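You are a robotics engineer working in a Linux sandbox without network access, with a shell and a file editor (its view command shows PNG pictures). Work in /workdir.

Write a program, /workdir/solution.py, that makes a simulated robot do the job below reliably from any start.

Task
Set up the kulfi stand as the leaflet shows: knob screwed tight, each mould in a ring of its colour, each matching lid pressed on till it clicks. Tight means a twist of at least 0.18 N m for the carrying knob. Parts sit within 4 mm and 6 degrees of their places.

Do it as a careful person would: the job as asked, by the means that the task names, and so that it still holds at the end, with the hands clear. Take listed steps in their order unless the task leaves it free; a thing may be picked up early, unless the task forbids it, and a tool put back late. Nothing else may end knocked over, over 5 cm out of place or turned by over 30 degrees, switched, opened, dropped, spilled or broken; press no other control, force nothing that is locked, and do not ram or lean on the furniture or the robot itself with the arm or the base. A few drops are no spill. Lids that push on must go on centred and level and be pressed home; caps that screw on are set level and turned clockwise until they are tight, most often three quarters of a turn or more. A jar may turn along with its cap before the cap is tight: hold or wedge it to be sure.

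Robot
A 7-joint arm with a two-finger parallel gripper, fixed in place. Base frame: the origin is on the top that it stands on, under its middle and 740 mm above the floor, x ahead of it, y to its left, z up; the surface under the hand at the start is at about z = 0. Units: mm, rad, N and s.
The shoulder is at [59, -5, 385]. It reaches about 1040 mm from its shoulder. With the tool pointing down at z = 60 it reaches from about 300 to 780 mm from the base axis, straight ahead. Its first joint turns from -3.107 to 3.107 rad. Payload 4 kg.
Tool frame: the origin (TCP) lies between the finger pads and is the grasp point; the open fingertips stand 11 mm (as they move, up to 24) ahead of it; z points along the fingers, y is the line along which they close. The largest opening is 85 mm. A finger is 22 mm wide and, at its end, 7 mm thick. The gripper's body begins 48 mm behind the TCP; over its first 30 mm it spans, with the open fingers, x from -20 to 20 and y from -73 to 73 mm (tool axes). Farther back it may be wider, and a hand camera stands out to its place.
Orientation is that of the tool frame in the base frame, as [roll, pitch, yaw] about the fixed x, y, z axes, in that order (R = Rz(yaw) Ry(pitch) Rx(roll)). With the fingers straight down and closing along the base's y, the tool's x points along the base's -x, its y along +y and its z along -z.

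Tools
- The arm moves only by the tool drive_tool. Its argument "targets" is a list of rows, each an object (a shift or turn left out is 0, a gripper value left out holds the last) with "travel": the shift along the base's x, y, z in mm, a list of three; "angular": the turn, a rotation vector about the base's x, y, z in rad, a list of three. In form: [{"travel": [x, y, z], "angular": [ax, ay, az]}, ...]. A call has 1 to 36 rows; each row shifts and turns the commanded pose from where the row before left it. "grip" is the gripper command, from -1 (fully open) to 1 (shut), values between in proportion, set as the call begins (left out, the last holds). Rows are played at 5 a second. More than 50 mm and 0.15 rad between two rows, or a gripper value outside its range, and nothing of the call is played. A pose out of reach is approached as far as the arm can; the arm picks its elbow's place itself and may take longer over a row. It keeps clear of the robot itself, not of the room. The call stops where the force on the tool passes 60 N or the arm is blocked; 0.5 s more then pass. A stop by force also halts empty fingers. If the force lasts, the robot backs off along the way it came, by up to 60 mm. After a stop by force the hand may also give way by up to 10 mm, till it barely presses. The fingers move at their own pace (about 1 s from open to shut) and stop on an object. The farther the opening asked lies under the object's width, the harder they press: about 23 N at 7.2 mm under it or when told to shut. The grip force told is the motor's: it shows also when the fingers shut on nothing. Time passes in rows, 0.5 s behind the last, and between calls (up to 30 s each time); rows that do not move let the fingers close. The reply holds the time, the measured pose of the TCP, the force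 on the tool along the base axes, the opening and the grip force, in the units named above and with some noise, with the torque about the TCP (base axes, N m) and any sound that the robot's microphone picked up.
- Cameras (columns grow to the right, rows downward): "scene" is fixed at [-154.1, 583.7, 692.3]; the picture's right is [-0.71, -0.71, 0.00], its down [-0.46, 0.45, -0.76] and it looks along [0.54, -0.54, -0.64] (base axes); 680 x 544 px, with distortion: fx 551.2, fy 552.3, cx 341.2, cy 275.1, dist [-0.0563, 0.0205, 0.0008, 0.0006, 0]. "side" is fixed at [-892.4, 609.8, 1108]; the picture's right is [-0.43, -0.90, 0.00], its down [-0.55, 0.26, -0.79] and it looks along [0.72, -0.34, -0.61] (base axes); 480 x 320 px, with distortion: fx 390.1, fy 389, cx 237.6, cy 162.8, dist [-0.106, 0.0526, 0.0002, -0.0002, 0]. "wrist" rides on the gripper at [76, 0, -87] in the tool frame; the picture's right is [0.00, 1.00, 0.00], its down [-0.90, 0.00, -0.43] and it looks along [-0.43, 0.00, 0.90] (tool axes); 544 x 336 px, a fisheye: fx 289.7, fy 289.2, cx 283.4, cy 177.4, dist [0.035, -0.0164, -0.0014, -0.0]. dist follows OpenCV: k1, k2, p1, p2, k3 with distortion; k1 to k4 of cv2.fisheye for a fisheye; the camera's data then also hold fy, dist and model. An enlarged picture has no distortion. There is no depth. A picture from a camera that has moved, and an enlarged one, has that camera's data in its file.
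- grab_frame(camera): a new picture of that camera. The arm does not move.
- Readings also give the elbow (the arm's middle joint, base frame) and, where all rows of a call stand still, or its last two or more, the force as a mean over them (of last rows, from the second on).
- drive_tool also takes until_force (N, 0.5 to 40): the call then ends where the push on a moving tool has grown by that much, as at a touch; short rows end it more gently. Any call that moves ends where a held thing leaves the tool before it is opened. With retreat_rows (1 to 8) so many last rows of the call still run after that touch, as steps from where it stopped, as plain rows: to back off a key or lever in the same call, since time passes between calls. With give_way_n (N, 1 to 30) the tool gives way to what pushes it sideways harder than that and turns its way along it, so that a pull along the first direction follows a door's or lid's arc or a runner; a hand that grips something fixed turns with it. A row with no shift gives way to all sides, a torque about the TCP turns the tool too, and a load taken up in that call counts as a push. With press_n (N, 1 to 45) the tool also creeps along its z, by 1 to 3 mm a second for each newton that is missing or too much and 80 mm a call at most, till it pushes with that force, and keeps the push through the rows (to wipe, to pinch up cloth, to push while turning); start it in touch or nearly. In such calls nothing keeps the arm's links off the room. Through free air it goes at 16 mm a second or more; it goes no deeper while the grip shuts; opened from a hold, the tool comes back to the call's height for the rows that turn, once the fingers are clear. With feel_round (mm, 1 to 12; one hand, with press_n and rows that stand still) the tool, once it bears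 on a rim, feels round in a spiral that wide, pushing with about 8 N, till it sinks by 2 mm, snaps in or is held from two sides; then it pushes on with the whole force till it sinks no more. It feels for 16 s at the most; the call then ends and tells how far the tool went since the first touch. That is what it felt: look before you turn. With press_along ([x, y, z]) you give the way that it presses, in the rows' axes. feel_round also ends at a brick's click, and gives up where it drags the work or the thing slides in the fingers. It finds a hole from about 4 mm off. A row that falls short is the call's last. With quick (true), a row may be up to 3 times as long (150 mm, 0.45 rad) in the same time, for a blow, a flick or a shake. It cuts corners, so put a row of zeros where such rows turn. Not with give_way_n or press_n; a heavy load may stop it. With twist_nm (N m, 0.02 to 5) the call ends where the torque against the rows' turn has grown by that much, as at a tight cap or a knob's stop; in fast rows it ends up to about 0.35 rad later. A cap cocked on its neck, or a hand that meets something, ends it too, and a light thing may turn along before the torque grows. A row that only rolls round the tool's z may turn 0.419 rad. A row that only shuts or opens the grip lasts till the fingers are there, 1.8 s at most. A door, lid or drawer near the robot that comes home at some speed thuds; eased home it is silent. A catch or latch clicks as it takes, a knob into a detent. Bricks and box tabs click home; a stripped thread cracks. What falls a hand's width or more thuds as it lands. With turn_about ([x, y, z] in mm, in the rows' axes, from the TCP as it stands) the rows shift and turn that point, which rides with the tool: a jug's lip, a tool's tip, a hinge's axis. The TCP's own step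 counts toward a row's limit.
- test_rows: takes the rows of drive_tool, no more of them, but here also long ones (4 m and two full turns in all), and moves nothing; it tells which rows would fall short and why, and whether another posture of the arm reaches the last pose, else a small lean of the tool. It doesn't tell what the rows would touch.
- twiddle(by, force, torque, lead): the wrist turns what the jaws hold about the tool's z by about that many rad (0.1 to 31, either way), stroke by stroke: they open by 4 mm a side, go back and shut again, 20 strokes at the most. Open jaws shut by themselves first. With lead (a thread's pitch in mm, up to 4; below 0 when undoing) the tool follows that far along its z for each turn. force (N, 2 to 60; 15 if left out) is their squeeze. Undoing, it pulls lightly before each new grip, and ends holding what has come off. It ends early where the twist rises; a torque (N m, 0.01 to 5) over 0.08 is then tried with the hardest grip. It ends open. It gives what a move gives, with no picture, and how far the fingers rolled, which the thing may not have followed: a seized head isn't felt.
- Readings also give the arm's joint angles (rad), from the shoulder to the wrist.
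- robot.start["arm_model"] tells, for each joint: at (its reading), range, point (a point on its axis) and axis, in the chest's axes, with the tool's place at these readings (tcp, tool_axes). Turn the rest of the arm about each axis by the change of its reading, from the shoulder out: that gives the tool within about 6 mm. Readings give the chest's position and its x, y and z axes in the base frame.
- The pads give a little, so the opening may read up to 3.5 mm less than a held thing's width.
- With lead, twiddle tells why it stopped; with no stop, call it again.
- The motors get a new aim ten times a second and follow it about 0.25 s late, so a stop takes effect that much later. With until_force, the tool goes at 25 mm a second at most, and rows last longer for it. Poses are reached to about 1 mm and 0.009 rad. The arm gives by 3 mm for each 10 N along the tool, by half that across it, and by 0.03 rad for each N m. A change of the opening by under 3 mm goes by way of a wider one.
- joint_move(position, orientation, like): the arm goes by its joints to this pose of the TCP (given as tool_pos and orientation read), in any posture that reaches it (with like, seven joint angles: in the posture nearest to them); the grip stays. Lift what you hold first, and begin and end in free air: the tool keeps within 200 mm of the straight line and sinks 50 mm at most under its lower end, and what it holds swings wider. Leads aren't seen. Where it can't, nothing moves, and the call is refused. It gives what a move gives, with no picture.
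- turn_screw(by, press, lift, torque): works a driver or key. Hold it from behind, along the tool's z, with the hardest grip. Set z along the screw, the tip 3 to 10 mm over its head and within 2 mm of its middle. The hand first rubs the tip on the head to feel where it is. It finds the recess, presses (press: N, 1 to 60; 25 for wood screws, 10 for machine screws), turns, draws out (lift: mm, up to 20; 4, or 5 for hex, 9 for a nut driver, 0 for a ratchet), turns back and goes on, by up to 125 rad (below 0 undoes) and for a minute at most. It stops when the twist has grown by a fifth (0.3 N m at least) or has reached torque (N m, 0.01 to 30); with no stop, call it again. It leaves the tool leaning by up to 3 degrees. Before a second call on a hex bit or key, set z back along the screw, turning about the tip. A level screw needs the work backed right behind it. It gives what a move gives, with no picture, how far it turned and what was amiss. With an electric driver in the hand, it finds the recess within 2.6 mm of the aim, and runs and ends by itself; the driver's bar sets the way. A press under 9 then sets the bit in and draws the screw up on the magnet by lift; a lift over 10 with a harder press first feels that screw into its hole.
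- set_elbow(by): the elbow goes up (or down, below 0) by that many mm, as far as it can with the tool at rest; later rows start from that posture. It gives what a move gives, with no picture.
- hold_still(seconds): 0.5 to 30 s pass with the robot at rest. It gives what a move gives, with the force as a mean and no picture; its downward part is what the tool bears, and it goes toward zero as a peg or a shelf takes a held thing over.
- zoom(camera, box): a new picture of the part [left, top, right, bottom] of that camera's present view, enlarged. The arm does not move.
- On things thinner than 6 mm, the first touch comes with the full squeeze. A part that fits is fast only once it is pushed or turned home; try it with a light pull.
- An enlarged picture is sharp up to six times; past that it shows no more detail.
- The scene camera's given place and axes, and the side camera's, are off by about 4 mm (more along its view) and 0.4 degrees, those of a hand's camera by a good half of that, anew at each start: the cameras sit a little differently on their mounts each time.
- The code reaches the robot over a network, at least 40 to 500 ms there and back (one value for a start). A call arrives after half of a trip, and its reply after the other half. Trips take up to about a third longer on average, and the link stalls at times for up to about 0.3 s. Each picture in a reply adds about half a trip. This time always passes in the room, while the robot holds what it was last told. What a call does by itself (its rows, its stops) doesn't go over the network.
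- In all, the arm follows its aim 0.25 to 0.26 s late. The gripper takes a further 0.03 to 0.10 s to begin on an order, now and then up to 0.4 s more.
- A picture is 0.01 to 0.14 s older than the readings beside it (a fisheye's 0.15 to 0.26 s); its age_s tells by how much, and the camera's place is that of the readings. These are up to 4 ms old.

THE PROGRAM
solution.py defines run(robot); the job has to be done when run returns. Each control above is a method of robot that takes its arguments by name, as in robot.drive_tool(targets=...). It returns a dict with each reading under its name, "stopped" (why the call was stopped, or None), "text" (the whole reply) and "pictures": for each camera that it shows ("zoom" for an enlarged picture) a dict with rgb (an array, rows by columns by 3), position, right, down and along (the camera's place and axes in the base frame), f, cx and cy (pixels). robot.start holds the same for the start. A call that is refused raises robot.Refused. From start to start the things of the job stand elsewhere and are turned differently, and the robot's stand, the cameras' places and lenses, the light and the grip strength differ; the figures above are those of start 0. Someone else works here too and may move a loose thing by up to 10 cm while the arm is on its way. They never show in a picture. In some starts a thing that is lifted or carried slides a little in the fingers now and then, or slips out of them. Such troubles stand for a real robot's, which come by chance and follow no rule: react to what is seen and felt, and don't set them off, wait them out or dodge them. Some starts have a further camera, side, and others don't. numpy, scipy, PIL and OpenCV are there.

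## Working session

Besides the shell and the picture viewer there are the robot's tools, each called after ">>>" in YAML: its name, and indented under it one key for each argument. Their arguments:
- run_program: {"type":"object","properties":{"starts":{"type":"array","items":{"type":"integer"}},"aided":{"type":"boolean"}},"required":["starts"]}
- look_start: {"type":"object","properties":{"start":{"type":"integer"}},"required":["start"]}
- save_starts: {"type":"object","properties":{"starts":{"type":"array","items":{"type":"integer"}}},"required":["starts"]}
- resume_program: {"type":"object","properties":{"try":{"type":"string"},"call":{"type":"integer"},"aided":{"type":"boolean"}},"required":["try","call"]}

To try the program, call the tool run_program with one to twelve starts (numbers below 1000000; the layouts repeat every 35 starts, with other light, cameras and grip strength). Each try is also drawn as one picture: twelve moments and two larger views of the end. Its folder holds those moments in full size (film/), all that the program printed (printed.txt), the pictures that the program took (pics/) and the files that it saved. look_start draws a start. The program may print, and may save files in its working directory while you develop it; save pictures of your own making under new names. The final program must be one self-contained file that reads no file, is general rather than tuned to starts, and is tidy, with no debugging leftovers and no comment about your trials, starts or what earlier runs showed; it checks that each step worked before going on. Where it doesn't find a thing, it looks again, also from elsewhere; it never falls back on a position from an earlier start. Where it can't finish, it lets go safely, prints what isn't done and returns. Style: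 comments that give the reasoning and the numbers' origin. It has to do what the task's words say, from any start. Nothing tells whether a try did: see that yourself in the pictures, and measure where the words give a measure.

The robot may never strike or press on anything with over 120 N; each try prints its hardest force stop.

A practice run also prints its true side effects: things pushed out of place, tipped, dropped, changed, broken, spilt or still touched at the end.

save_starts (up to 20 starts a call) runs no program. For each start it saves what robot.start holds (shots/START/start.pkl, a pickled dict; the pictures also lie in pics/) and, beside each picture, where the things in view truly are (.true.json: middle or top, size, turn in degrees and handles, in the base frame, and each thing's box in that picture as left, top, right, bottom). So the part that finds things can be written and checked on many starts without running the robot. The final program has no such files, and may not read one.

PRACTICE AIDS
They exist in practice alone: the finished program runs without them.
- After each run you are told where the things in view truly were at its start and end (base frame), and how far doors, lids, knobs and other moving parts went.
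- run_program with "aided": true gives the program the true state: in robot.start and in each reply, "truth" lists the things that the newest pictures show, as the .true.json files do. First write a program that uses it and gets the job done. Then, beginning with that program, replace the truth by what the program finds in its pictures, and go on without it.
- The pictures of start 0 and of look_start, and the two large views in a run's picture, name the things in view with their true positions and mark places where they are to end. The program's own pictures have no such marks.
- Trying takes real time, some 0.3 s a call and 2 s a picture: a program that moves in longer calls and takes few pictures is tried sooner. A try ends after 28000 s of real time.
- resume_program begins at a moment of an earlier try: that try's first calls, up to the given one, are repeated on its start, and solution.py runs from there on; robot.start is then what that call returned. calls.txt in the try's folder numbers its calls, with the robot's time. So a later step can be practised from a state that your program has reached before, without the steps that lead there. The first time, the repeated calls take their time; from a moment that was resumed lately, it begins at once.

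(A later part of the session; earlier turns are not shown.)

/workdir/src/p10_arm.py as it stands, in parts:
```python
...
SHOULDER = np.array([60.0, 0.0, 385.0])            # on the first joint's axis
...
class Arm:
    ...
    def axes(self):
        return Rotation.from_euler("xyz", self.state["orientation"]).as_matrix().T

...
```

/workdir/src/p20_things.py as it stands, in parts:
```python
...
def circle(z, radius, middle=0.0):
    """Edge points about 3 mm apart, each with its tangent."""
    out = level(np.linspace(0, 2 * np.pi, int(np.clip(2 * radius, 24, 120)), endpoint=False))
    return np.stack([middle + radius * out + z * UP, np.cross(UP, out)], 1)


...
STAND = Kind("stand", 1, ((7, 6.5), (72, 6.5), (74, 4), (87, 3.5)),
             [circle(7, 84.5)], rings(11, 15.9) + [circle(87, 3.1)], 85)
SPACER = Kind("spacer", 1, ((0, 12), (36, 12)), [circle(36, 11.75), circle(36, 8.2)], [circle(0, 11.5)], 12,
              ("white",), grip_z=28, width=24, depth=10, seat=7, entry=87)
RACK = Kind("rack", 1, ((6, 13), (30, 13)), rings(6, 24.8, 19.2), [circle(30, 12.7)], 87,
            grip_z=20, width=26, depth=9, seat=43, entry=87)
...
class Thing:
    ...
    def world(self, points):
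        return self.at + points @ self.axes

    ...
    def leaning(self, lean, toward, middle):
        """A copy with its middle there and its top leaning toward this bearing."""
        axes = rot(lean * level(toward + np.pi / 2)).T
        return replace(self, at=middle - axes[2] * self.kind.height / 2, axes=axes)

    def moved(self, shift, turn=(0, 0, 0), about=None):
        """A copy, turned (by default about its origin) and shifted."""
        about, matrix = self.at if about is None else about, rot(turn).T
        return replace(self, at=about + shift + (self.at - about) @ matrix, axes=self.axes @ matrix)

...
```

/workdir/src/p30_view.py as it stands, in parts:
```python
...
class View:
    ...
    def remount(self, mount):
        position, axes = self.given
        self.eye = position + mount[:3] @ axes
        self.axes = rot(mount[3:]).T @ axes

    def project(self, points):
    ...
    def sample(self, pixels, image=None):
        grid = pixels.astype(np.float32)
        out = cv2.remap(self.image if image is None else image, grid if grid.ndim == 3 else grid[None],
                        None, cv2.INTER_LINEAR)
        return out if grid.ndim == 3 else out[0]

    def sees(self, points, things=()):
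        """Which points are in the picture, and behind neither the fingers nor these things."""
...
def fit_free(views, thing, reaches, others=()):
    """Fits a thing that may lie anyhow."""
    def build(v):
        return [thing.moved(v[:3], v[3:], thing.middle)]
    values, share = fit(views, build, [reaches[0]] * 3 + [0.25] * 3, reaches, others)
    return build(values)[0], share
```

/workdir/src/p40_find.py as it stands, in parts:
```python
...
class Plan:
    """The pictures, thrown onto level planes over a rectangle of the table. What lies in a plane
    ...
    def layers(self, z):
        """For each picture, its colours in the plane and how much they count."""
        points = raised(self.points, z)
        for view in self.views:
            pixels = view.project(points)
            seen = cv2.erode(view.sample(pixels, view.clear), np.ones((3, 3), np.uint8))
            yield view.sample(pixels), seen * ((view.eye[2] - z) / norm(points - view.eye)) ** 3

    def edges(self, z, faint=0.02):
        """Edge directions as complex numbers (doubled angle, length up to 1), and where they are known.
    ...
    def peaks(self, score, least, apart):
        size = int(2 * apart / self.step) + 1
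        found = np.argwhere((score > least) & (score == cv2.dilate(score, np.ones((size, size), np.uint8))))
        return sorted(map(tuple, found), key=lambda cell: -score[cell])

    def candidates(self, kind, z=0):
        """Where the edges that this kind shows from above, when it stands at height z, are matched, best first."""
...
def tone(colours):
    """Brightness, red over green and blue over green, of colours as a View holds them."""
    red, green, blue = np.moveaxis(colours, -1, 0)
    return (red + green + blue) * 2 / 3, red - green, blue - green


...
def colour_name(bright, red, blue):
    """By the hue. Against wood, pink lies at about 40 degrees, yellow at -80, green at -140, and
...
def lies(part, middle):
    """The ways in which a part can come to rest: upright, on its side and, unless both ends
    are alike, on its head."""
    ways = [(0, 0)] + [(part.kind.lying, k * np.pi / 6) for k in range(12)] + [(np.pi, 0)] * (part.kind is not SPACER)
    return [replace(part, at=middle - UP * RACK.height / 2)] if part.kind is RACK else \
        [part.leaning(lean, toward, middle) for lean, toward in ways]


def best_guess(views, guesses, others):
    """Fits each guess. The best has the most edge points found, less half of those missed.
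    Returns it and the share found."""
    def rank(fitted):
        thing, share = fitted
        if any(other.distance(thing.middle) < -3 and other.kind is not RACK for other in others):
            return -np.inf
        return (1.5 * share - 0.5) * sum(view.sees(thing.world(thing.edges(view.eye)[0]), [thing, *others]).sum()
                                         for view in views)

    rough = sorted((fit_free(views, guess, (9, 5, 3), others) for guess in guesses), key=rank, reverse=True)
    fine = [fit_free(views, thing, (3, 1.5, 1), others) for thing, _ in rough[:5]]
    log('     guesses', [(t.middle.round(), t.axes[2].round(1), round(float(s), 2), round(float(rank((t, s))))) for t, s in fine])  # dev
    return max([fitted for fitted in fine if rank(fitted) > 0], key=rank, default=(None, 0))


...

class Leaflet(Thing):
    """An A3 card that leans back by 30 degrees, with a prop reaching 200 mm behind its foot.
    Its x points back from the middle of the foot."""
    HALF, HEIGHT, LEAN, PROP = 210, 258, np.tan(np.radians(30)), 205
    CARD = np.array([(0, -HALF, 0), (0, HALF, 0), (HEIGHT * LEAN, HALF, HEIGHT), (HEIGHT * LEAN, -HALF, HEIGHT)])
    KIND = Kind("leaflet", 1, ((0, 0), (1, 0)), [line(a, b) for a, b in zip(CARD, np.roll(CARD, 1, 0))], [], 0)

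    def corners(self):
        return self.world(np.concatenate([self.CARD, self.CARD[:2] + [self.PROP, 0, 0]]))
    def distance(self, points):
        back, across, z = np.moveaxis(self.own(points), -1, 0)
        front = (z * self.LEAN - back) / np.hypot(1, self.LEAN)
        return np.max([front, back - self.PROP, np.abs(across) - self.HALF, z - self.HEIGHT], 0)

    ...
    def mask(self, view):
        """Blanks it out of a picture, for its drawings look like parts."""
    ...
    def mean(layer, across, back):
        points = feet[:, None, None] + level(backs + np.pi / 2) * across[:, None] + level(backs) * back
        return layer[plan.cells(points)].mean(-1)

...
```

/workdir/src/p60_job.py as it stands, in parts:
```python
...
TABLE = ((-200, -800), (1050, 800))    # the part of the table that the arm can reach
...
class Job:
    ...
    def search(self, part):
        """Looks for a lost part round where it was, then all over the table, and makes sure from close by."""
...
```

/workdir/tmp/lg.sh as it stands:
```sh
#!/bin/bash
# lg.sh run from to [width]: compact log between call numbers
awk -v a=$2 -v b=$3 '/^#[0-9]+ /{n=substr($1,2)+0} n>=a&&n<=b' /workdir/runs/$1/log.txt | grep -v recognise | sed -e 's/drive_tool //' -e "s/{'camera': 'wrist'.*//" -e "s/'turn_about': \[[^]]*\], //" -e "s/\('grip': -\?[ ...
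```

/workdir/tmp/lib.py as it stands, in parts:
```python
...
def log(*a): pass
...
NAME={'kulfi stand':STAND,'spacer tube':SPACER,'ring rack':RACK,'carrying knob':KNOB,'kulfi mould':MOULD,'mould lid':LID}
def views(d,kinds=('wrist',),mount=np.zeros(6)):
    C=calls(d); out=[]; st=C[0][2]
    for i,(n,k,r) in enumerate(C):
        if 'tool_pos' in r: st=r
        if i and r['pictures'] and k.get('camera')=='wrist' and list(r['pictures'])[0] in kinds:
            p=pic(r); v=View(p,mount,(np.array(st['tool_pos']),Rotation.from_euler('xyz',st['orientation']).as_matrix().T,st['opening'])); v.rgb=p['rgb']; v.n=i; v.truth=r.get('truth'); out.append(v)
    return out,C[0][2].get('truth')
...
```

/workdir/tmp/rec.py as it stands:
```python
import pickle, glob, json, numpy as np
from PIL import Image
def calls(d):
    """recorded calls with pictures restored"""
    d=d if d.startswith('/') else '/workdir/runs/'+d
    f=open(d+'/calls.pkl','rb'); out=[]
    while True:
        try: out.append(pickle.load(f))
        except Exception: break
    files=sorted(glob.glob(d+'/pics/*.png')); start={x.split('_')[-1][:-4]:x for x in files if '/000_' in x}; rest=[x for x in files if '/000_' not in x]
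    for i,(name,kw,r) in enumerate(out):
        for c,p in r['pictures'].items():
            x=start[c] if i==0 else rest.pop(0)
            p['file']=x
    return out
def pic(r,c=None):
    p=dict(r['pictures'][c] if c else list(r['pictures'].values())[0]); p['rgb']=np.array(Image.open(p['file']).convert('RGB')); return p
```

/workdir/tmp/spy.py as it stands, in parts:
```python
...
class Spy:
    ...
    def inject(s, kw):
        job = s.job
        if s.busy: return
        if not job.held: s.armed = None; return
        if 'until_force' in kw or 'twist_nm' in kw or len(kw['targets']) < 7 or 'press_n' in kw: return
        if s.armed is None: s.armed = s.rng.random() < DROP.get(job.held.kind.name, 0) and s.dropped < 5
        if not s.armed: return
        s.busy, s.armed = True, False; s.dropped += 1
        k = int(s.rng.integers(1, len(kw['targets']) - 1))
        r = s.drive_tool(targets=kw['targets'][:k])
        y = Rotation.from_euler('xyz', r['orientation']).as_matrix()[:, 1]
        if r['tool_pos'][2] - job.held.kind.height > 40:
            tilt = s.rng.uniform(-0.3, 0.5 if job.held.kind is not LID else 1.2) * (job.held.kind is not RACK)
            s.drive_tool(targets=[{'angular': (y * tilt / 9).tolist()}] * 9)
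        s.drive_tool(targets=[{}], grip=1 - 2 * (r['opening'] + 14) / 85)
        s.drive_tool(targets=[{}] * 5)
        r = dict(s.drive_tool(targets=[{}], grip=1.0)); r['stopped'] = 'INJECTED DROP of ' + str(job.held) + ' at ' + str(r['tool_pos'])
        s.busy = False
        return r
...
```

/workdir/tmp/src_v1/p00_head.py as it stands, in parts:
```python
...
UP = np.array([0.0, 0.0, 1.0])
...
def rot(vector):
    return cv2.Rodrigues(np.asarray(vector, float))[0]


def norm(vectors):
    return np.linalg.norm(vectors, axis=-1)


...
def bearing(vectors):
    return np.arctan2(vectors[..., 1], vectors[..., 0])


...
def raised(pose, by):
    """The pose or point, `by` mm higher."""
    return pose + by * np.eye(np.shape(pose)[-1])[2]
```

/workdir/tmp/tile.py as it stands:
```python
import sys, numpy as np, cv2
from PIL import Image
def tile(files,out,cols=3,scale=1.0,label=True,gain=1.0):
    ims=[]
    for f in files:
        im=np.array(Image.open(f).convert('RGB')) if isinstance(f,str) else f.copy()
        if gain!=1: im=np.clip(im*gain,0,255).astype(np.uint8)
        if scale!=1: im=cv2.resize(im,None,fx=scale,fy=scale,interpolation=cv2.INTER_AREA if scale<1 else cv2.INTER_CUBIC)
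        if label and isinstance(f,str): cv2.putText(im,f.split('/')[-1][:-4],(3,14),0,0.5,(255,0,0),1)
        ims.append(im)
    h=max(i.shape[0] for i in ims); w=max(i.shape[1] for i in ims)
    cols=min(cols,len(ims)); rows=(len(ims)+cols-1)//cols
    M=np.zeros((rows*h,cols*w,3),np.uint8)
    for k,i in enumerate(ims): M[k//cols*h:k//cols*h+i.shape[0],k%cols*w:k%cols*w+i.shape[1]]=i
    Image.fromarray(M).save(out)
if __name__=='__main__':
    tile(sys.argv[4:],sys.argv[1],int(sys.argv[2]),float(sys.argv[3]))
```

```bash
cd /workdir; q(){ awk -v a=$2 -v b=$3 '/^#[0-9]+ /{n=substr($1,2)+0} n>=a&&n<=b' runs/$1/log.txt | grep -v 'recognise\|zoom\|grab_' | sed -e 's/drive_tool //' -e "s/'//g" -e 's/ Mz [-0-9.]*//' -e 's/ F \[[^]]*\]//'| cut -c1-230; }; q 021_start13 362 374; echo; q 021_start10 100 120
```

```text
#362 {grip: -0.5058823529411764, n: 1, d: [0.0, 0.0, 0.0]} t 658.6 [586.4, -241.9, 209.5] w 64.4 q [-0.3  0.8  0.3  1.3 -0.3  1.1 -1.7]  
pick pink lid [ 652.   -272.09    0.  ] merit 10.9 [ 644.16 -263.64   26.12   -0.82    0.72]
#363 {n: 21, d: [57.8, -21.7, -84.5]} t 664.1 [644.8, -263.9, 123.8] w 64.4 q [ 0.2  1.   0.7  1.8  0.5 -0.2 -1.3]  
   seen pink lid [ 653.26 -272.09    0.  ] shift 1.3 err [1.3, 0.9, -0.5]
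#365 {until_force: 6, n: 5, d: [0.6, 0.3, -82.7]} t 668.8 [644.9, -263.1, 41.1] w 64.4 q [ 0.2  1.2  0.7  1.8  0.4 -0.3 -1.3]  
#366 {until_force: 6, n: 1, d: [0.5, -0.5, -15.0]} t 670.0 [646.9, -263.4, 26.2] w 64.4 q [ 0.2  1.3  0.7  1.8  0.4 -0.3 -1.3]  
#367 {grip: 1.0, n: 1, d: [0.0, 0.0, 0.0]} t 671.8 [646.4, -263.7, 26.5] w 45.8 q [ 0.2  1.3  0.7  1.8  0.4 -0.3 -1.3]  
#368 {n: 3, d: [0.0, 0.0, 18.0]} t 673.1 [646.4, -263.8, 44.3] w 45.8 q [ 0.2  1.2  0.7  1.8  0.4 -0.3 -1.3]  
place pink lid [ 394.03 -114.15   77.  ] merit 10.6 [ 389.22 -123.84  103.5     1.11    0.72]
#369 {n: 18, d: [-268.3, 117.6, 128.2]} t 677.5 [376.5, -146.7, 173.0] w 45.8 q [-0.3  1.   1.1  2.   1.9 -1.7  0. ]  
#370 set_elbow {by: 300} t 680.2 [376.7, -146.6, 172.6] w 45.8 q [-0.9  0.7  0.1  2.   2.3 -1.  -0.4]  {out of reach, approached as far as the arm can: row 1}
#371 {n: 15, d: [50.8, -23.5, 127.4]} t 684.8 [427.1, -171.5, 299.6] w 45.8 q [ 0.3  0.1  0.9  2.3  2.7 -0.4 -2.7]  
TROUBLE it found no way there; nothing moved
#372 {until_force: 10, n: 1, d: [0.0, 0.0, 1.0]} t 685.8 [428.0, -170.4, 300.7] w 45.8 q [ 0.3  0.1  0.9  2.3  2.7 -0.4 -2.7]  
#373 {n: 3, d: [-0.5, 0.2, -0.7]} t 687.1 [426.8, -171.7, 300.5] w 45.8 q [ 0.4  0.1  0.9  2.3  2.7 -0.4 -2.7]  
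TROUBLE it found no way there; nothing moved
#374 {until_force: 10, n: 1, d: [0.0, 0.0, 1.0]} t 688.1 [426.9, -171.6, 300.6] w 45.8 q [ 0.4  0.1  0.9  2.3  2.7 -0.4 -2.7]  

#101 {n: 7, d: [64.6, -158.6, 0.1]} t 192.1 [445.9, 62.0, 331.1] w 85.3 q [ 0.3  0.3  0.2  1.8 -0.1  1.1  1.9]  
#103 {n: 7, d: [-11.9, -172.4, -1.1]} t 194.2 [433.2, -109.0, 328.7] w 85.3 q [ 0.   0.3  0.4  1.8 -0.1  1.1  1.9]  
#105 {n: 29, d: [16.0, 84.1, 1.3]} t 200.8 [450.5, -26.7, 328.5] w 85.3 q [ 0.8  0.4  1.2  1.8 -0.4  1.2 -1.3]  
#106 set_elbow {by: 300} t 203.1 [450.7, -26.8, 328.7] w 85.3 q [ 0.2  0.3  0.3  1.8 -0.1  1.1 -1.7]  {out of reach, approached as far as the arm can: row 1}
#108 {n: 7, d: [-28.8, 172.2, 1.3]} t 205.2 [424.9, 145.4, 332.1] w 85.3 q [ 0.5  0.3  0.1  1.8 -0.   1.1 -1.8]  
#110 {n: 7, d: [-101.2, 141.9, -2.1]} t 207.3 [319.8, 288.0, 331.4] w 85.3 q [ 0.8  0.3 -0.1  1.8  0.   1.1 -1.8]  
#112 {n: 7, d: [-145.9, 85.0, -1.4]} t 209.4 [174.6, 370.4, 327.1] w 85.3 q [ 1.1  0.3 -0.2  1.8  0.1  1.1 -1.9]  
     stained [(array([  7.,  94., 100.]), 1.02), (array([-53., 157.,  58.]), 1.01), (array([ -5., 115.,  58.]), 1.01), (array([-26., 103.,  58.]), 1.01), (array([-32., 103.,  15.]), 1.01), (array([-59., 127.,  15.]), 1.01)]
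     guesses [(array([-91., 126.,  11.]), array([-0.9,  0.5, -0.1]), 0.54, 28), (array([-53., 155.,  61.]), array([0.5, 0.9, 0. ]), 0.46, 19), (array([-54., 155.,  56.]), array([ 0.8, -0.5,  0.1]), 0.48, 22), (array([-51., 156.,  
search black knob [ 21.59 383.47   0.  ] -> (array([-91.41, 125.96,  11.24]), array([-0.88,  0.47, -0.13]), np.float64(0.5376344086021505), ([-28.4, -239.0, -17.8], {centre: [-63.0, 365.0, 29.0], yaw: 174.0, tilt: 0, foot_top_z: [
#114 {n: 18, d: [-353.0, -172.1, -56.8]} t 218.5 [-178.2, 209.0, 331.5] w 85.3 q [ 1.4  0.8 -1.8  2.   0.8  1.4 -2.9]  {out of reach, approached as far as the arm can: "row 13 (row 13: the arm would meet the robots body; short by 
TROUBLE out of reach, approached as far as the arm can
#115 {until_force: 10, n: 1, d: [0.0, 0.0, 1.0]} t 219.4 [-177.5, 209.3, 331.2] w 85.3 q [ 1.4  0.8 -1.8  2.   0.8  1.4 -2.9]  
#116 {n: 18, d: [-66.3, 58.5, -31.2]} t 223.6 [-241.8, 264.9, 298.9] w 85.3 q [ 1.5  1.2 -2.   2.2  1.5  1.6 -1.4]  
#117 set_elbow {by: 300} t 224.5 [-241.9, 264.9, 299.0] w 85.3 q [ 1.5  1.2 -2.   2.2  1.5  1.6 -1.4]  {out of reach, approached as far as the arm can: row 1}
TROUBLE it found no way there; nothing moved
#118 {until_force: 10, n: 1, d: [0.0, 0.0, 1.0]} t 225.3 [-241.9, 264.9, 299.0] w 85.3 q [ 1.5  1.2 -2.   2.2  1.5  1.6 -1.4]  
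#119 {n: 3, d: [-2.5, 2.2, 1.0]} t 226.5 [-244.3, 268.4, 301.0] w 85.3 q [ 1.5  1.2 -2.   2.2  1.5  1.6 -1.4]  
#120 set_elbow {by: 300} t 227.4 [-244.1, 268.4, 301.1] w 85.3 q [ 1.5  1.2 -2.   2.2  1.4  1.6 -1.4]  {out of reach, approached as far as the arm can: row 1}
TROUBLE it found no way there; nothing moved
```

```bash
cd /workdir; tmp/lg.sh 021_start34 33 82 330 | grep -v '^#.*{n:' | head -40
```

```text
#33 {until_force: 6, n: 5, d: [-0.1, 2.4, -57.3]} t 60.0 [448.2, -214.0, 67.0] F [-0.1, 1.0, 0.0] Mz -0.01 w 42.5  
#34 {until_force: 6, n: 1, d: [0.2, -0.6, -24.9]} t 61.6 [448.4, -212.8, 42.4] F [-0.2, 0.5, -0.5] Mz 0.0 w 42.5  
#35 {grip: 1.0, n: 1, } t 62.8 [447.5, -212.5, 43.2] F [-0.3, -0.3, -0.1] Mz -0.02 w 24.0  
place white spacer [ 293.29 -263.29    7.  ] merit 20.8 [ 293.34 -263.26   50.2    -2.68    0.  ]
TROUBLE stopped in row 10: the held thing left the tool
#38 {until_force: 10, n: 2, d: [0.0, 0.0, 29.8]} t 68.7 [294.4, -266.4, 179.5] F [0.3, -0.1, -0.8] Mz 0.04 w 0.0  
#40 grab_frame 
#42 grab_frame 
#44 grab_frame 
   stand [ 293.24 -263.58    0.  ] -30.9 0.69 truth [0.2, -0.6, -0.5, 0.1]
#45 {grip: -1.0, n: 1, } t 81.1 [293.6, -262.9, 229.3] F [0.8, -0.5, -0.6] Mz -0.01 w 85.4  
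#47 grab_frame 
#49 grab_frame 
#51 grab_frame 
     stained [(array([ 249., -279.,   18.]), 1.0), (array([ 249., -279.,   15.]), 1.0), (array([ 249., -279.,   15.]), 1.0), (array([ 249., -279.,   15.]), 1.0), (array([ 264., -225.,   15.]), 1.0), (array([ 264., -225.,   15.]), 1.0)]
     guesses [(array([ 237., -290.,   -1.]), array([ 0.6, -0.8,  0.1]), 0.39, 20), (array([ 247., -290.,    6.]), array([-0.9, -0.3, -0.4]), 0.33, -2), (array([ 270., -217.,    2.]), array([-0.9, -0.5, -0.1]), 0.38, 15), (array([ 242., -285.,    8.]), array([-0.4, -0.8, -0.5]), 0.35, 3), (array([ 270., -224.,   -4.]), array([0.9
search white spacer [ 294.49 -266.53  136.3 ] -> (array([ 237.35, -290.1 ,   -1.1 ]), array([ 0.56, -0.82,  0.06]), np.float64(0.3877551020408163), ([-166.6, 30.9, -13.1], {centre: [404.0, -321.0, 12.0], yaw: 14.0, tilt: 90, foot_top_z: [-1.0, 25.0]}))
#53 zoom 
#55 zoom 
#57 zoom 
     guesses [(array([ 235., -295.,    0.]), array([ 0.8,  0.6, -0.3]), 0.37, 12), (array([ 235., -291.,    0.]), array([ 0.7, -0.7, -0.2]), 0.36, 7), (array([ 238., -292.,   -6.]), array([0.3, 0.9, 0.2]), 0.38, 16), (array([ 239., -290.,   -6.]), array([-0.6, -0.8, -0.2]), 0.31, -7), (array([ 238., -289.,   -0.]), array([-0.1, 
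   close (array([ 238.23, -292.3 ,   -5.71]), array([0.35, 0.92, 0.2 ]), np.float64(0.37872340425531914), ([-165.8, 28.7, -17.7], {centre: [404.0, -321.0, 12.0], yaw: 14.0, tilt: 90, foot_top_z: [-1.0, 25.0]}))
#59 grab_frame 
#61 grab_frame 
#63 grab_frame 
#65 grab_frame 
#67 grab_frame 
#69 grab_frame 
#71 grab_frame 
#73 grab_frame 
#75 grab_frame 
     stained [(array([-194., -302.,   15.]), 1.02), (array([-173., -350.,   58.]), 1.01), (array([-194., -302.,   15.]), 1.01), (array([-188., -377.,   58.]), 1.01), (array([-125., -350.,  100.]), 1.01), (array([-173., -350.,   58.]), 1.01)]
     guesses [(array([-176., -348.,   52.]), array([-0.1, -1. ,  0. ]), 0.44, 27), (array([-203., -304.,   16.]), array([ 0.4,  0.9, -0. ]), 0.39, 8), (array([-201., -304.,   11.]), array([-0.5, -0.9,  0.1]), 0.38, 7), (array([-197., -301.,   16.]), array([-0.1,  1. ,  0.3]), 0.33, -1), (array([-164., -289.,   18.]), array([-0.8
search white spacer [ 294.49 -266.53  136.3 ] -> (array([-176.18, -348.28,   51.53]), array([-0.06, -1.  ,  0.01]), np.float64(0.436046511627907), ([-580.2, -27.3, 39.5], {centre: [404.0, -321.0, 12.0], yaw: 14.0, tilt: 90, foot_top_z: [-1.0, 25.0]}))
#77 zoom 
#79 zoom 
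#81 zoom 
     guesses [(array([-176., -348.,   54.]), array([ 0.7, -0.7, -0.2]), 0.16, -51), (array([-177., -349.,   53.]), array([ 0.7, -0.7, -0.2]), 0.19, -44), (array([-177., -347.,   49.]), array([-0. ,  1. , -0.2]), 0.14, -56), (array([-178., -346.,   51.]), array([-0.7,  0.7, -0.2]), 0.15, -53), (array([-178., -349.,   51.]), array
   close None
TROUBLE the white spacer was not found
```

```bash
cd /workdir/tmp; python3 - <<'E'
s=open('/workdir/src/p40_find.py').read()
a=s.index('def best_guess'); b=s.index('class Leaflet')
s=s[:a]+'''def can_lie(thing, others):
    """Whether it rests on the table or over the stand (the first of the others), in reach and inside nothing."""
    middle = thing.middle
    return (-4 < thing.lowest < (135 if norm((middle - others[0].at)[:2]) < 110 else 8)
            and all(other.distance(middle) > -3 for other in others if other.kind is not RACK)
            and 170 < norm((middle - SHOULDER)[:2]) < 1000 and abs(bearing(middle - SHOULDER)) < 2.1)


def best_guess(views, guesses, others):
    """Fits each guess. The best has the most edge points found, less half of those missed.
    Returns it and the share found."""
    def ranked(things, reaches):
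        fits = [fit_free(views, thing, reaches, others) for thing in things]
        fits = [((1.5 * share - 0.5) * sum(view.sees(thing.world(thing.edges(view.eye)[0]), [thing, *others]).sum()
                                           for view in views), thing, share)
                for thing, share in fits if can_lie(thing, others)]
        return sorted(fits, key=lambda fitted: -fitted[0])

    fits = ranked([thing for _, thing, _ in ranked(guesses, (9, 5, 3))[:5]], (3, 1.5, 1))
    log('     guesses', *('%s %s %.2f %d |' % (t.middle.round(), t.axes[2].round(1), s, r) for r, t, s in fits))  # dev
    return fits[0][1:] if fits and fits[0][0] > 0 else (None, 0)


def find_strayed(plan, part, others):
    """Finds a part that may lie anyhow, on the table or on the stand: by its top if it is upright, else
    by a patch of its colour and size. Returns it and the share of its edges found."""
    kind, levels = part.kind, (0, 43, 85)    # the table, the rack, the moulds
    guesses = [replace(guess, colour=part.colour) for z in (*levels, 7)
               for guess in [guess for _, guess in plan.candidates(kind, z)[:30] if can_lie(guess, others)][:8]]
    if kind is RACK:
        return best_guess(plan.views, guesses, others)
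    stains = []
    for view, (image, weight) in zip(plan.views, plan.layers(0)):
        wood = np.median(image[weight >= 0.2 * weight.max()], 0)
        stains.append((colour_name(*tone(view.image - wood)) == part.colour) * view.clear.astype(np.float32))

    def stained(points):
        """The share of the pictures that have its colour there; one alone counts for half."""
        pixels = [view.project(points) for view in plan.views]
        return (sum(view.sample(p, stain) for view, p, stain in zip(plan.views, pixels, stains))
                / np.maximum(sum(view.sample(p, view.clear) for view, p in zip(plan.views, pixels)), 2))

    for z in levels:
        points = raised(plan.points, z + 15)
        patch, surround = (cv2.GaussianBlur(stained(points), (0, 0), sigma / plan.step) for sigma in (8, 25))
        spots = [points[cell] for cell in plan.peaks(patch - surround, 0.15, 15)]
        spots = [spot for spot in spots if can_lie(part.leaning(0, 0, raised(spot, kind.height / 2 - 15)), others[:1])
                 and all(other.distance(spot) > 5 for other in others if other.colour == part.colour)]
        guesses += [guess.moved(max(-guess.lowest, 0) * UP) for spot in spots[:12] for guess in lies(part, spot)]
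    body = np.concatenate([circle(z, 0.7 * np.interp(z, *np.transpose(kind.outline)))[::3, 0]
                           for z in np.linspace(2, kind.height - 2, 6)])

    def stands_out(guess):
        round_it = guess.middle + circle(0, np.hypot(kind.radius, kind.height / 2) + 12)[::3, 0]
        return stained(guess.world(body)).mean() - 0.7 * stained(round_it).mean()

    scores = {guess: stands_out(guess) for guess in guesses}
    guesses = [guess for guess in sorted(scores, key=scores.get, reverse=True)[:24] if scores[guess] > 0.2]
    log('     stained', *('%s %.2f |' % (g.middle.round(), scores[g]) for g in guesses[::3]))  # dev
    return best_guess(plan.views, guesses, others)


'''+s[b:]
open('/workdir/src/p40_find.py','w').write(s)
E
cat >> lib.py <<'E'
import re
def setup(d):
    V,T=views(d,('wrist','zoom'))
    m=re.search(r'calibrate \[(.*?)\] \[(.*?)\] (0\.[789]|1)',open(f'/workdir/runs/{d}/log.txt').read())
    mount=np.r_[np.array(m[1].split(),float)[3:],np.array(m[2].split(),float)/1000]
    m=re.search(r'^leaflet \[(.*?)\] (\S+)',open(f'/workdir/runs/{d}/log.txt').read(),re.M)
    L=Leaflet(Leaflet.KIND,np.array(m[1].split(),float),rot(np.radians(float(m[2]))*UP).T)
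    for v in V: v.remount(mount); L.mask(v)
    return {v.n:v for v in V},T
def things(T):
    out=[]
    for t in T:
        k=NAME[t['name']]; out.append(Thing(k,np.array(t['centre'])-UP*k.height/2,rot(np.radians(t['yaw'])*UP).T))
    return sorted(out,key=lambda t:t.kind is not STAND)
E
cat > a5.py <<'E'
from lib import *
import lib
lib.log=print
def test(d,ns,kind,colour,at,close=()):
    V,T=setup(d); W=[V[n] for n in ns]
    tr={}
    for v in W:
        for t in v.truth: tr[(t['name'],tuple(np.round(np.array(t['centre'])/10)))]=t
    O=things(tr.values()); at=np.array(at,float)
    me=min((o for o in O if o.kind is kind),key=lambda o:norm(o.middle-at)); O.remove(me)
    t=time.time()
    P=Plan(W,at[:2]-330,at[:2]+330,2) if len(ns)<5 else Plan(W,*TABLE,2)
    f,s=find_strayed(P,Thing(kind,at,colour=colour),O)
    print(d,kind.name,'true',me.middle,'->',f and (f.middle,f.axes[2]),s,'%.1fs'%(time.time()-t))
if __name__=='__main__':
    test('021_start34',[47,49,51],SPACER,'white',[294,-266,136])
    test('021_start34',range(59,76,2),SPACER,'white',[294,-266,136])
E
python3 a5.py; grep -a 'grab_frame\|^search\|zoom' ../runs/021_start10/log.txt | cut -c1-18 | tail -22 | tr '\n' ' '; grep -a 'grab_frame\|^search' ../runs/021_start16/log.txt | cut -c1-18 | tail -4 | tr '\n' ' '
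```

```text
     stained [ 406. -324.   15.] 0.96 | [ 406. -324.   15.] 0.91 | [ 406. -324.   15.] 0.79 | [ 406. -324.   15.] 0.65 | [ 406. -324.   15.] 0.64 | [ 324. -326.   15.] 0.62 | [ 364. -264.   18.] 0.59 | [ 324. -326.   15.] 0.59 |
     guesses [ 404. -322.   10.] [-0.3  1.   0. ] 0.64 101 | [ 404. -322.   10.] [ 0.2 -1.  -0. ] 0.61 65 | [ 327. -319.   11.] [0.6 0.8 0. ] 0.36 9 |
021_start34 spacer true [ 404. -321.   12.] -> (array([ 404.34, -321.85,   10.4 ]), array([-0.25,  0.97,  0.03])) 0.6409090909090909 1.6s
     stained [ 404. -326.   15.] 0.94 | [ 404. -326.   15.] 0.92 | [ 404. -326.   15.] 0.83 | [ 404. -326.   15.] 0.75 | [ 404. -326.   15.] 0.74 | [286. 270.  15.] 0.69 | [286. 270.  15.] 0.66 | [290. -20.  18.] 0.66 |
     guesses [ 404. -323.   10.] [-0.3  1.  -0. ] 0.69 232 | [ 404. -323.   10.] [-0.3  1.  -0. ] 0.68 221 | [284. 273.  15.] [ 0.4 -0.9 -0.4] 0.62 67 | [287. 278.  11.] [-0.   1.  -0.1] 0.67 52 | [293. 273.  14.] [-0.5 -0.8 -0.3] 0.52 39 |
021_start34 spacer true [ 404. -321.   12.] -> (array([ 403.82, -322.92,   10.31]), array([-0.26,  0.97, -0.05])) 0.6921296296296297 6.9s
#51 zoom {'camera' #54 grab_frame {'c #60 zoom {'camera' #70 zoom {'camera' #73 grab_frame {'c #82 grab_frame {'c #84 grab_frame {'c #86 grab_frame {'c #89 grab_frame {'c #91 grab_frame {'c #94 grab_frame {'c search black knob  #96 grab_frame {'c #98 grab_frame {'c #100 grab_frame {' #102 grab_frame {' #104 grab_frame {' #107 grab_frame {' #109 grab_frame {' #111 grab_frame {' #113 grab_frame {' search black knob  #63 grab_frame {'c #66 grab_frame {'c #68 grab_frame {'c #70 grab_frame {'c 
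```

```bash
cd /workdir; ls; cat build.sh; wc -l src/*.py; cat src/p00_head.py src/p10_arm.py
```

```text
__pycache__
build.sh
pics
runs
shots
solution.py
src
start0
tmp
#!/bin/bash
# build.sh dev ['{"mould":.5}'] | final
cd /workdir
if [ "$1" = final ]; then cat src/p*.py | grep -v '  # dev$' > solution.py; else cat src/p*.py tmp/spy.py | sed "s/^DROP = {}/DROP = ${2:-{\}}/" > solution.py; fi
python3 -m py_compile solution.py && wc -l solution.py
   49 src/p00_head.py
  140 src/p10_arm.py
  147 src/p20_things.py
  158 src/p30_view.py
  304 src/p40_find.py
  157 src/p50_bench.py
  661 src/p60_job.py
 1616 total
"""Sets up the kulfi stand: spacer, ring rack, knob, six moulds, six lids, in the leaflet's order.

Everything is found with the hand's camera, by pulling edge models of the parts onto the pictures.
Each part is looked at just before it is gripped, again in the hand just before it is put in,
and once more when it has been let go. Units: mm, rad, N; base frame unless said otherwise.
"""
from dataclasses import dataclass, field, replace

import cv2
import numpy as np
from scipy.spatial.transform import Rotation

UP = np.array([0.0, 0.0, 1.0])
SIXTH = np.pi / 3


class Trouble(Exception):
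    """A step did not work."""


def rot(vector):
    return cv2.Rodrigues(np.asarray(vector, float))[0]


def norm(vectors):
    return np.linalg.norm(vectors, axis=-1)


def unit(vectors):
    return vectors / (norm(vectors)[..., None] + 1e-12)


def level(bearing):
    """Level unit vectors with these bearings."""
    return np.stack([np.cos(bearing), np.sin(bearing), np.zeros_like(bearing, float)], -1)


def bearing(vectors):
    return np.arctan2(vectors[..., 1], vectors[..., 0])


def wrap(angle, period=2 * np.pi):
    return (angle + period / 2) % period - period / 2


def raised(pose, by):
    """The pose or point, `by` mm higher."""
    return pose + by * np.eye(np.shape(pose)[-1])[2]


# ---------------------------------------------------------------- the arm
# A pose is [x, y, z, heading, tilt]: the TCP, the bearing of the hand's camera from it, and the
# turn about the fingers' closing line, which always stays level (above 0 the camera rises).

SHOULDER = np.array([60.0, 0.0, 385.0])            # on the first joint's axis
UPPER_ARM, FOREARM, WRIST = 421.0, 314.5, 309.5    # between the joints of the arm's model
CAMERA = np.array([76.0, 0.0, -87.0])              # in the tool frame, with right, down and along
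CAMERA_AXES = np.array([[0, 1, 0], [-0.903, 0, -0.43], [-0.43, 0, 0.903]])
OPEN = 85.0


def tool_axes(poses):
    """The tool's x, y and z, as rows."""
    out, tilt = level(poses[..., 3]), poses[..., 4, None]
    return np.stack([out * np.cos(tilt) + UP * np.sin(tilt), np.cross(out, UP),
                     out * np.sin(tilt) - UP * np.cos(tilt)], -2)


def fingertip(opening):
    """How far the fingertips stand ahead of the TCP: they swing on links of 57.5 mm."""
    return np.sqrt(57.5 ** 2 - (opening / 2 - 5.5) ** 2) - 33


def finger(opening):
    """Sections through a finger from tip to palm, each as its four corners in the tool frame.
    The tip is 22 by 7 mm; the rest was measured in pictures of the hand."""
    tip, y = fingertip(opening), opening / 2
    sections = [(tip, y, y + 7, 11), (tip - 6, y, y + 13, 11), (tip - 30, y, y + 18, 11),
                (tip - 42, y, y + 32, 20), (-65, 0, 62 + 0.16 * opening, 20), (-90, 0, 60, 20)]
    return np.array([[(-x, inner, z), (-x, outer, z), (x, outer, z), (x, inner, z)]
                     for z, inner, outer, x in sections])


def posture(poses):
    """The arm with its elbow up: elbow, wrist, and how far (rad) its joints are from their ends."""
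    axes = tool_axes(poses)
    wrist = poses[..., :3] - WRIST * axes[..., 2, :]
    span, way = norm(wrist - SHOULDER), unit(wrist - SHOULDER)
    side = unit(np.cross(UP, way))
    bend = np.arccos(np.clip((span ** 2 - UPPER_ARM ** 2 - FOREARM ** 2) / (2 * UPPER_ARM * FOREARM), -1, 1))
    rise = np.arctan2(FOREARM * np.sin(bend), UPPER_ARM + FOREARM * np.cos(bend))[..., None]
    elbow = SHOULDER + UPPER_ARM * (way * np.cos(rise) + np.cross(way, side) * np.sin(rise))
    spin = poses[..., 3] - bearing(wrist - SHOULDER)
    # The elbow ends at 2.53 and is slow when nearly straight; the last joint ends at 3.05, but
    # drifts by some tenths as the elbow swings.
    return elbow, wrist, np.min([4 * (2.52 - bend), bend - 0.4, 2.75 - np.abs(spin)], axis=0)


class Arm:
    """Moves start from the measured pose, so a call that ends early cannot mislead the next."""

    def __init__(self, robot):
        self.robot, self.state = robot, robot.start
        self.asked = OPEN    # the opening last asked for
        self.sounds = ""

    @property
    def tcp(self):
        return np.array(self.state["tool_pos"], float)

    @property
    def axes(self):
        return Rotation.from_euler("xyz", self.state["orientation"]).as_matrix().T

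    @property
    def pose(self):
        _, y, z = self.axes
        heading = np.arctan2(y[0], -y[1])
        near = bearing(self.tcp - SHOULDER) + sum(self.state["joint angles"][4::2])
        return np.array([*self.tcp, near + wrap(heading - near), np.arctan2(z @ level(heading), -z[2])])

    def drive(self, rows, **options):
        """Plays rows of [shift, turn]. Returns why it stopped, or None."""
        self.state = self.robot.drive_tool(
            targets=[{"travel": row[:3], "angular": row[3:]} for row in np.array(rows, float).tolist()],
            **options)
        self.sounds += str(self.state.get("heard", ""))
        for key in self.state:
            if key.startswith("out of reach") or "leant on" in key:
                raise Trouble(key)
        return self.state["stopped"]

    def rows(self, path):
        """Rows along straight legs; a leg begins and ends at half pace to keep its corners."""
        poses = [self.pose]
        for goal in path:
            start = poses[-1]
            change = goal - start
            count = max(norm(change[:3]) / 46, norm(change[3:]) / 0.135)    # a row: 50 mm, 0.15 rad
            pace = np.ones(1) if count < 0.5 else np.r_[0.5, np.ones(int(np.ceil(count - 1))), 0.5]
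            poses += list(start + change * (np.cumsum(pace) / pace.sum())[:, None])
        poses = np.array(poses)
        axes = tool_axes(poses)
        axes[0] = self.axes
        turns = Rotation.from_matrix(axes[1:].transpose(0, 2, 1) @ axes[:-1]).as_rotvec()
        return np.hstack([np.diff(poses[:, :3], axis=0), turns])

    def follow(self, path, **options):
        """Goes through free air; any stop is trouble. It ends with two still rows, since a picture
        is up to 0.26 s older than the camera's place that comes with it."""
        rows = np.vstack([self.rows(path), np.zeros((2, 6))])
        for part in np.array_split(rows, -(-len(rows) // 36)):
            if self.drive(part, **options):
                raise Trouble(self.state["stopped"])

    def shift(self, by, step=25, **options):
        count = max(1, int(np.ceil(norm(by) / step)))
        return self.drive([np.r_[by / count, 0, 0, 0]] * count, **options)

    def roll(self, by):
        """Turns the upright tool about its own axis, for which a row may be 0.419 rad."""
        count = int(abs(by) / 0.35) + 1
        if self.drive([np.r_[0, 0, 0, -self.axes[2] * by / count]] * count):
            raise Trouble(self.state["stopped"])

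    def settle(self, pose, point=np.zeros(3), within=0.5):
        """Takes out the 1 to 3 mm that the joints' friction leaves, at a point in the tool frame."""
        goal = pose[:3] + point @ tool_axes(pose)
        for _ in range(5):
            error = goal - self.tcp - point @ self.axes
            if norm(error * [1, 1, 0.4]) < within:
                return
            if self.shift(0.7 * error):
                raise Trouble(self.state["stopped"])

    def grip(self, opening):
        self.asked = opening
        self.drive([np.zeros(6)], grip=float(np.clip(1 - 2 * opening / OPEN, -1, 1)))

    def raise_elbow(self):
        """The elbow swings aside as the hand turns; the checks for reach and room assume it up."""
        if self.state["elbow"][2] < posture(self.pose)[0][2] - 60 or abs(self.state["joint angles"][2]) > 1.1:
            self.state = self.robot.set_elbow(by=300)

    @property
    def twisted(self):
        """Whether the shoulder or the wrist has flipped over, which leaves little room to turn."""
        joints = self.state["joint angles"]
        return abs(joints[2]) > 1.1 or (abs(joints[4]) > 1.6 and joints[5] < -0.2)
```

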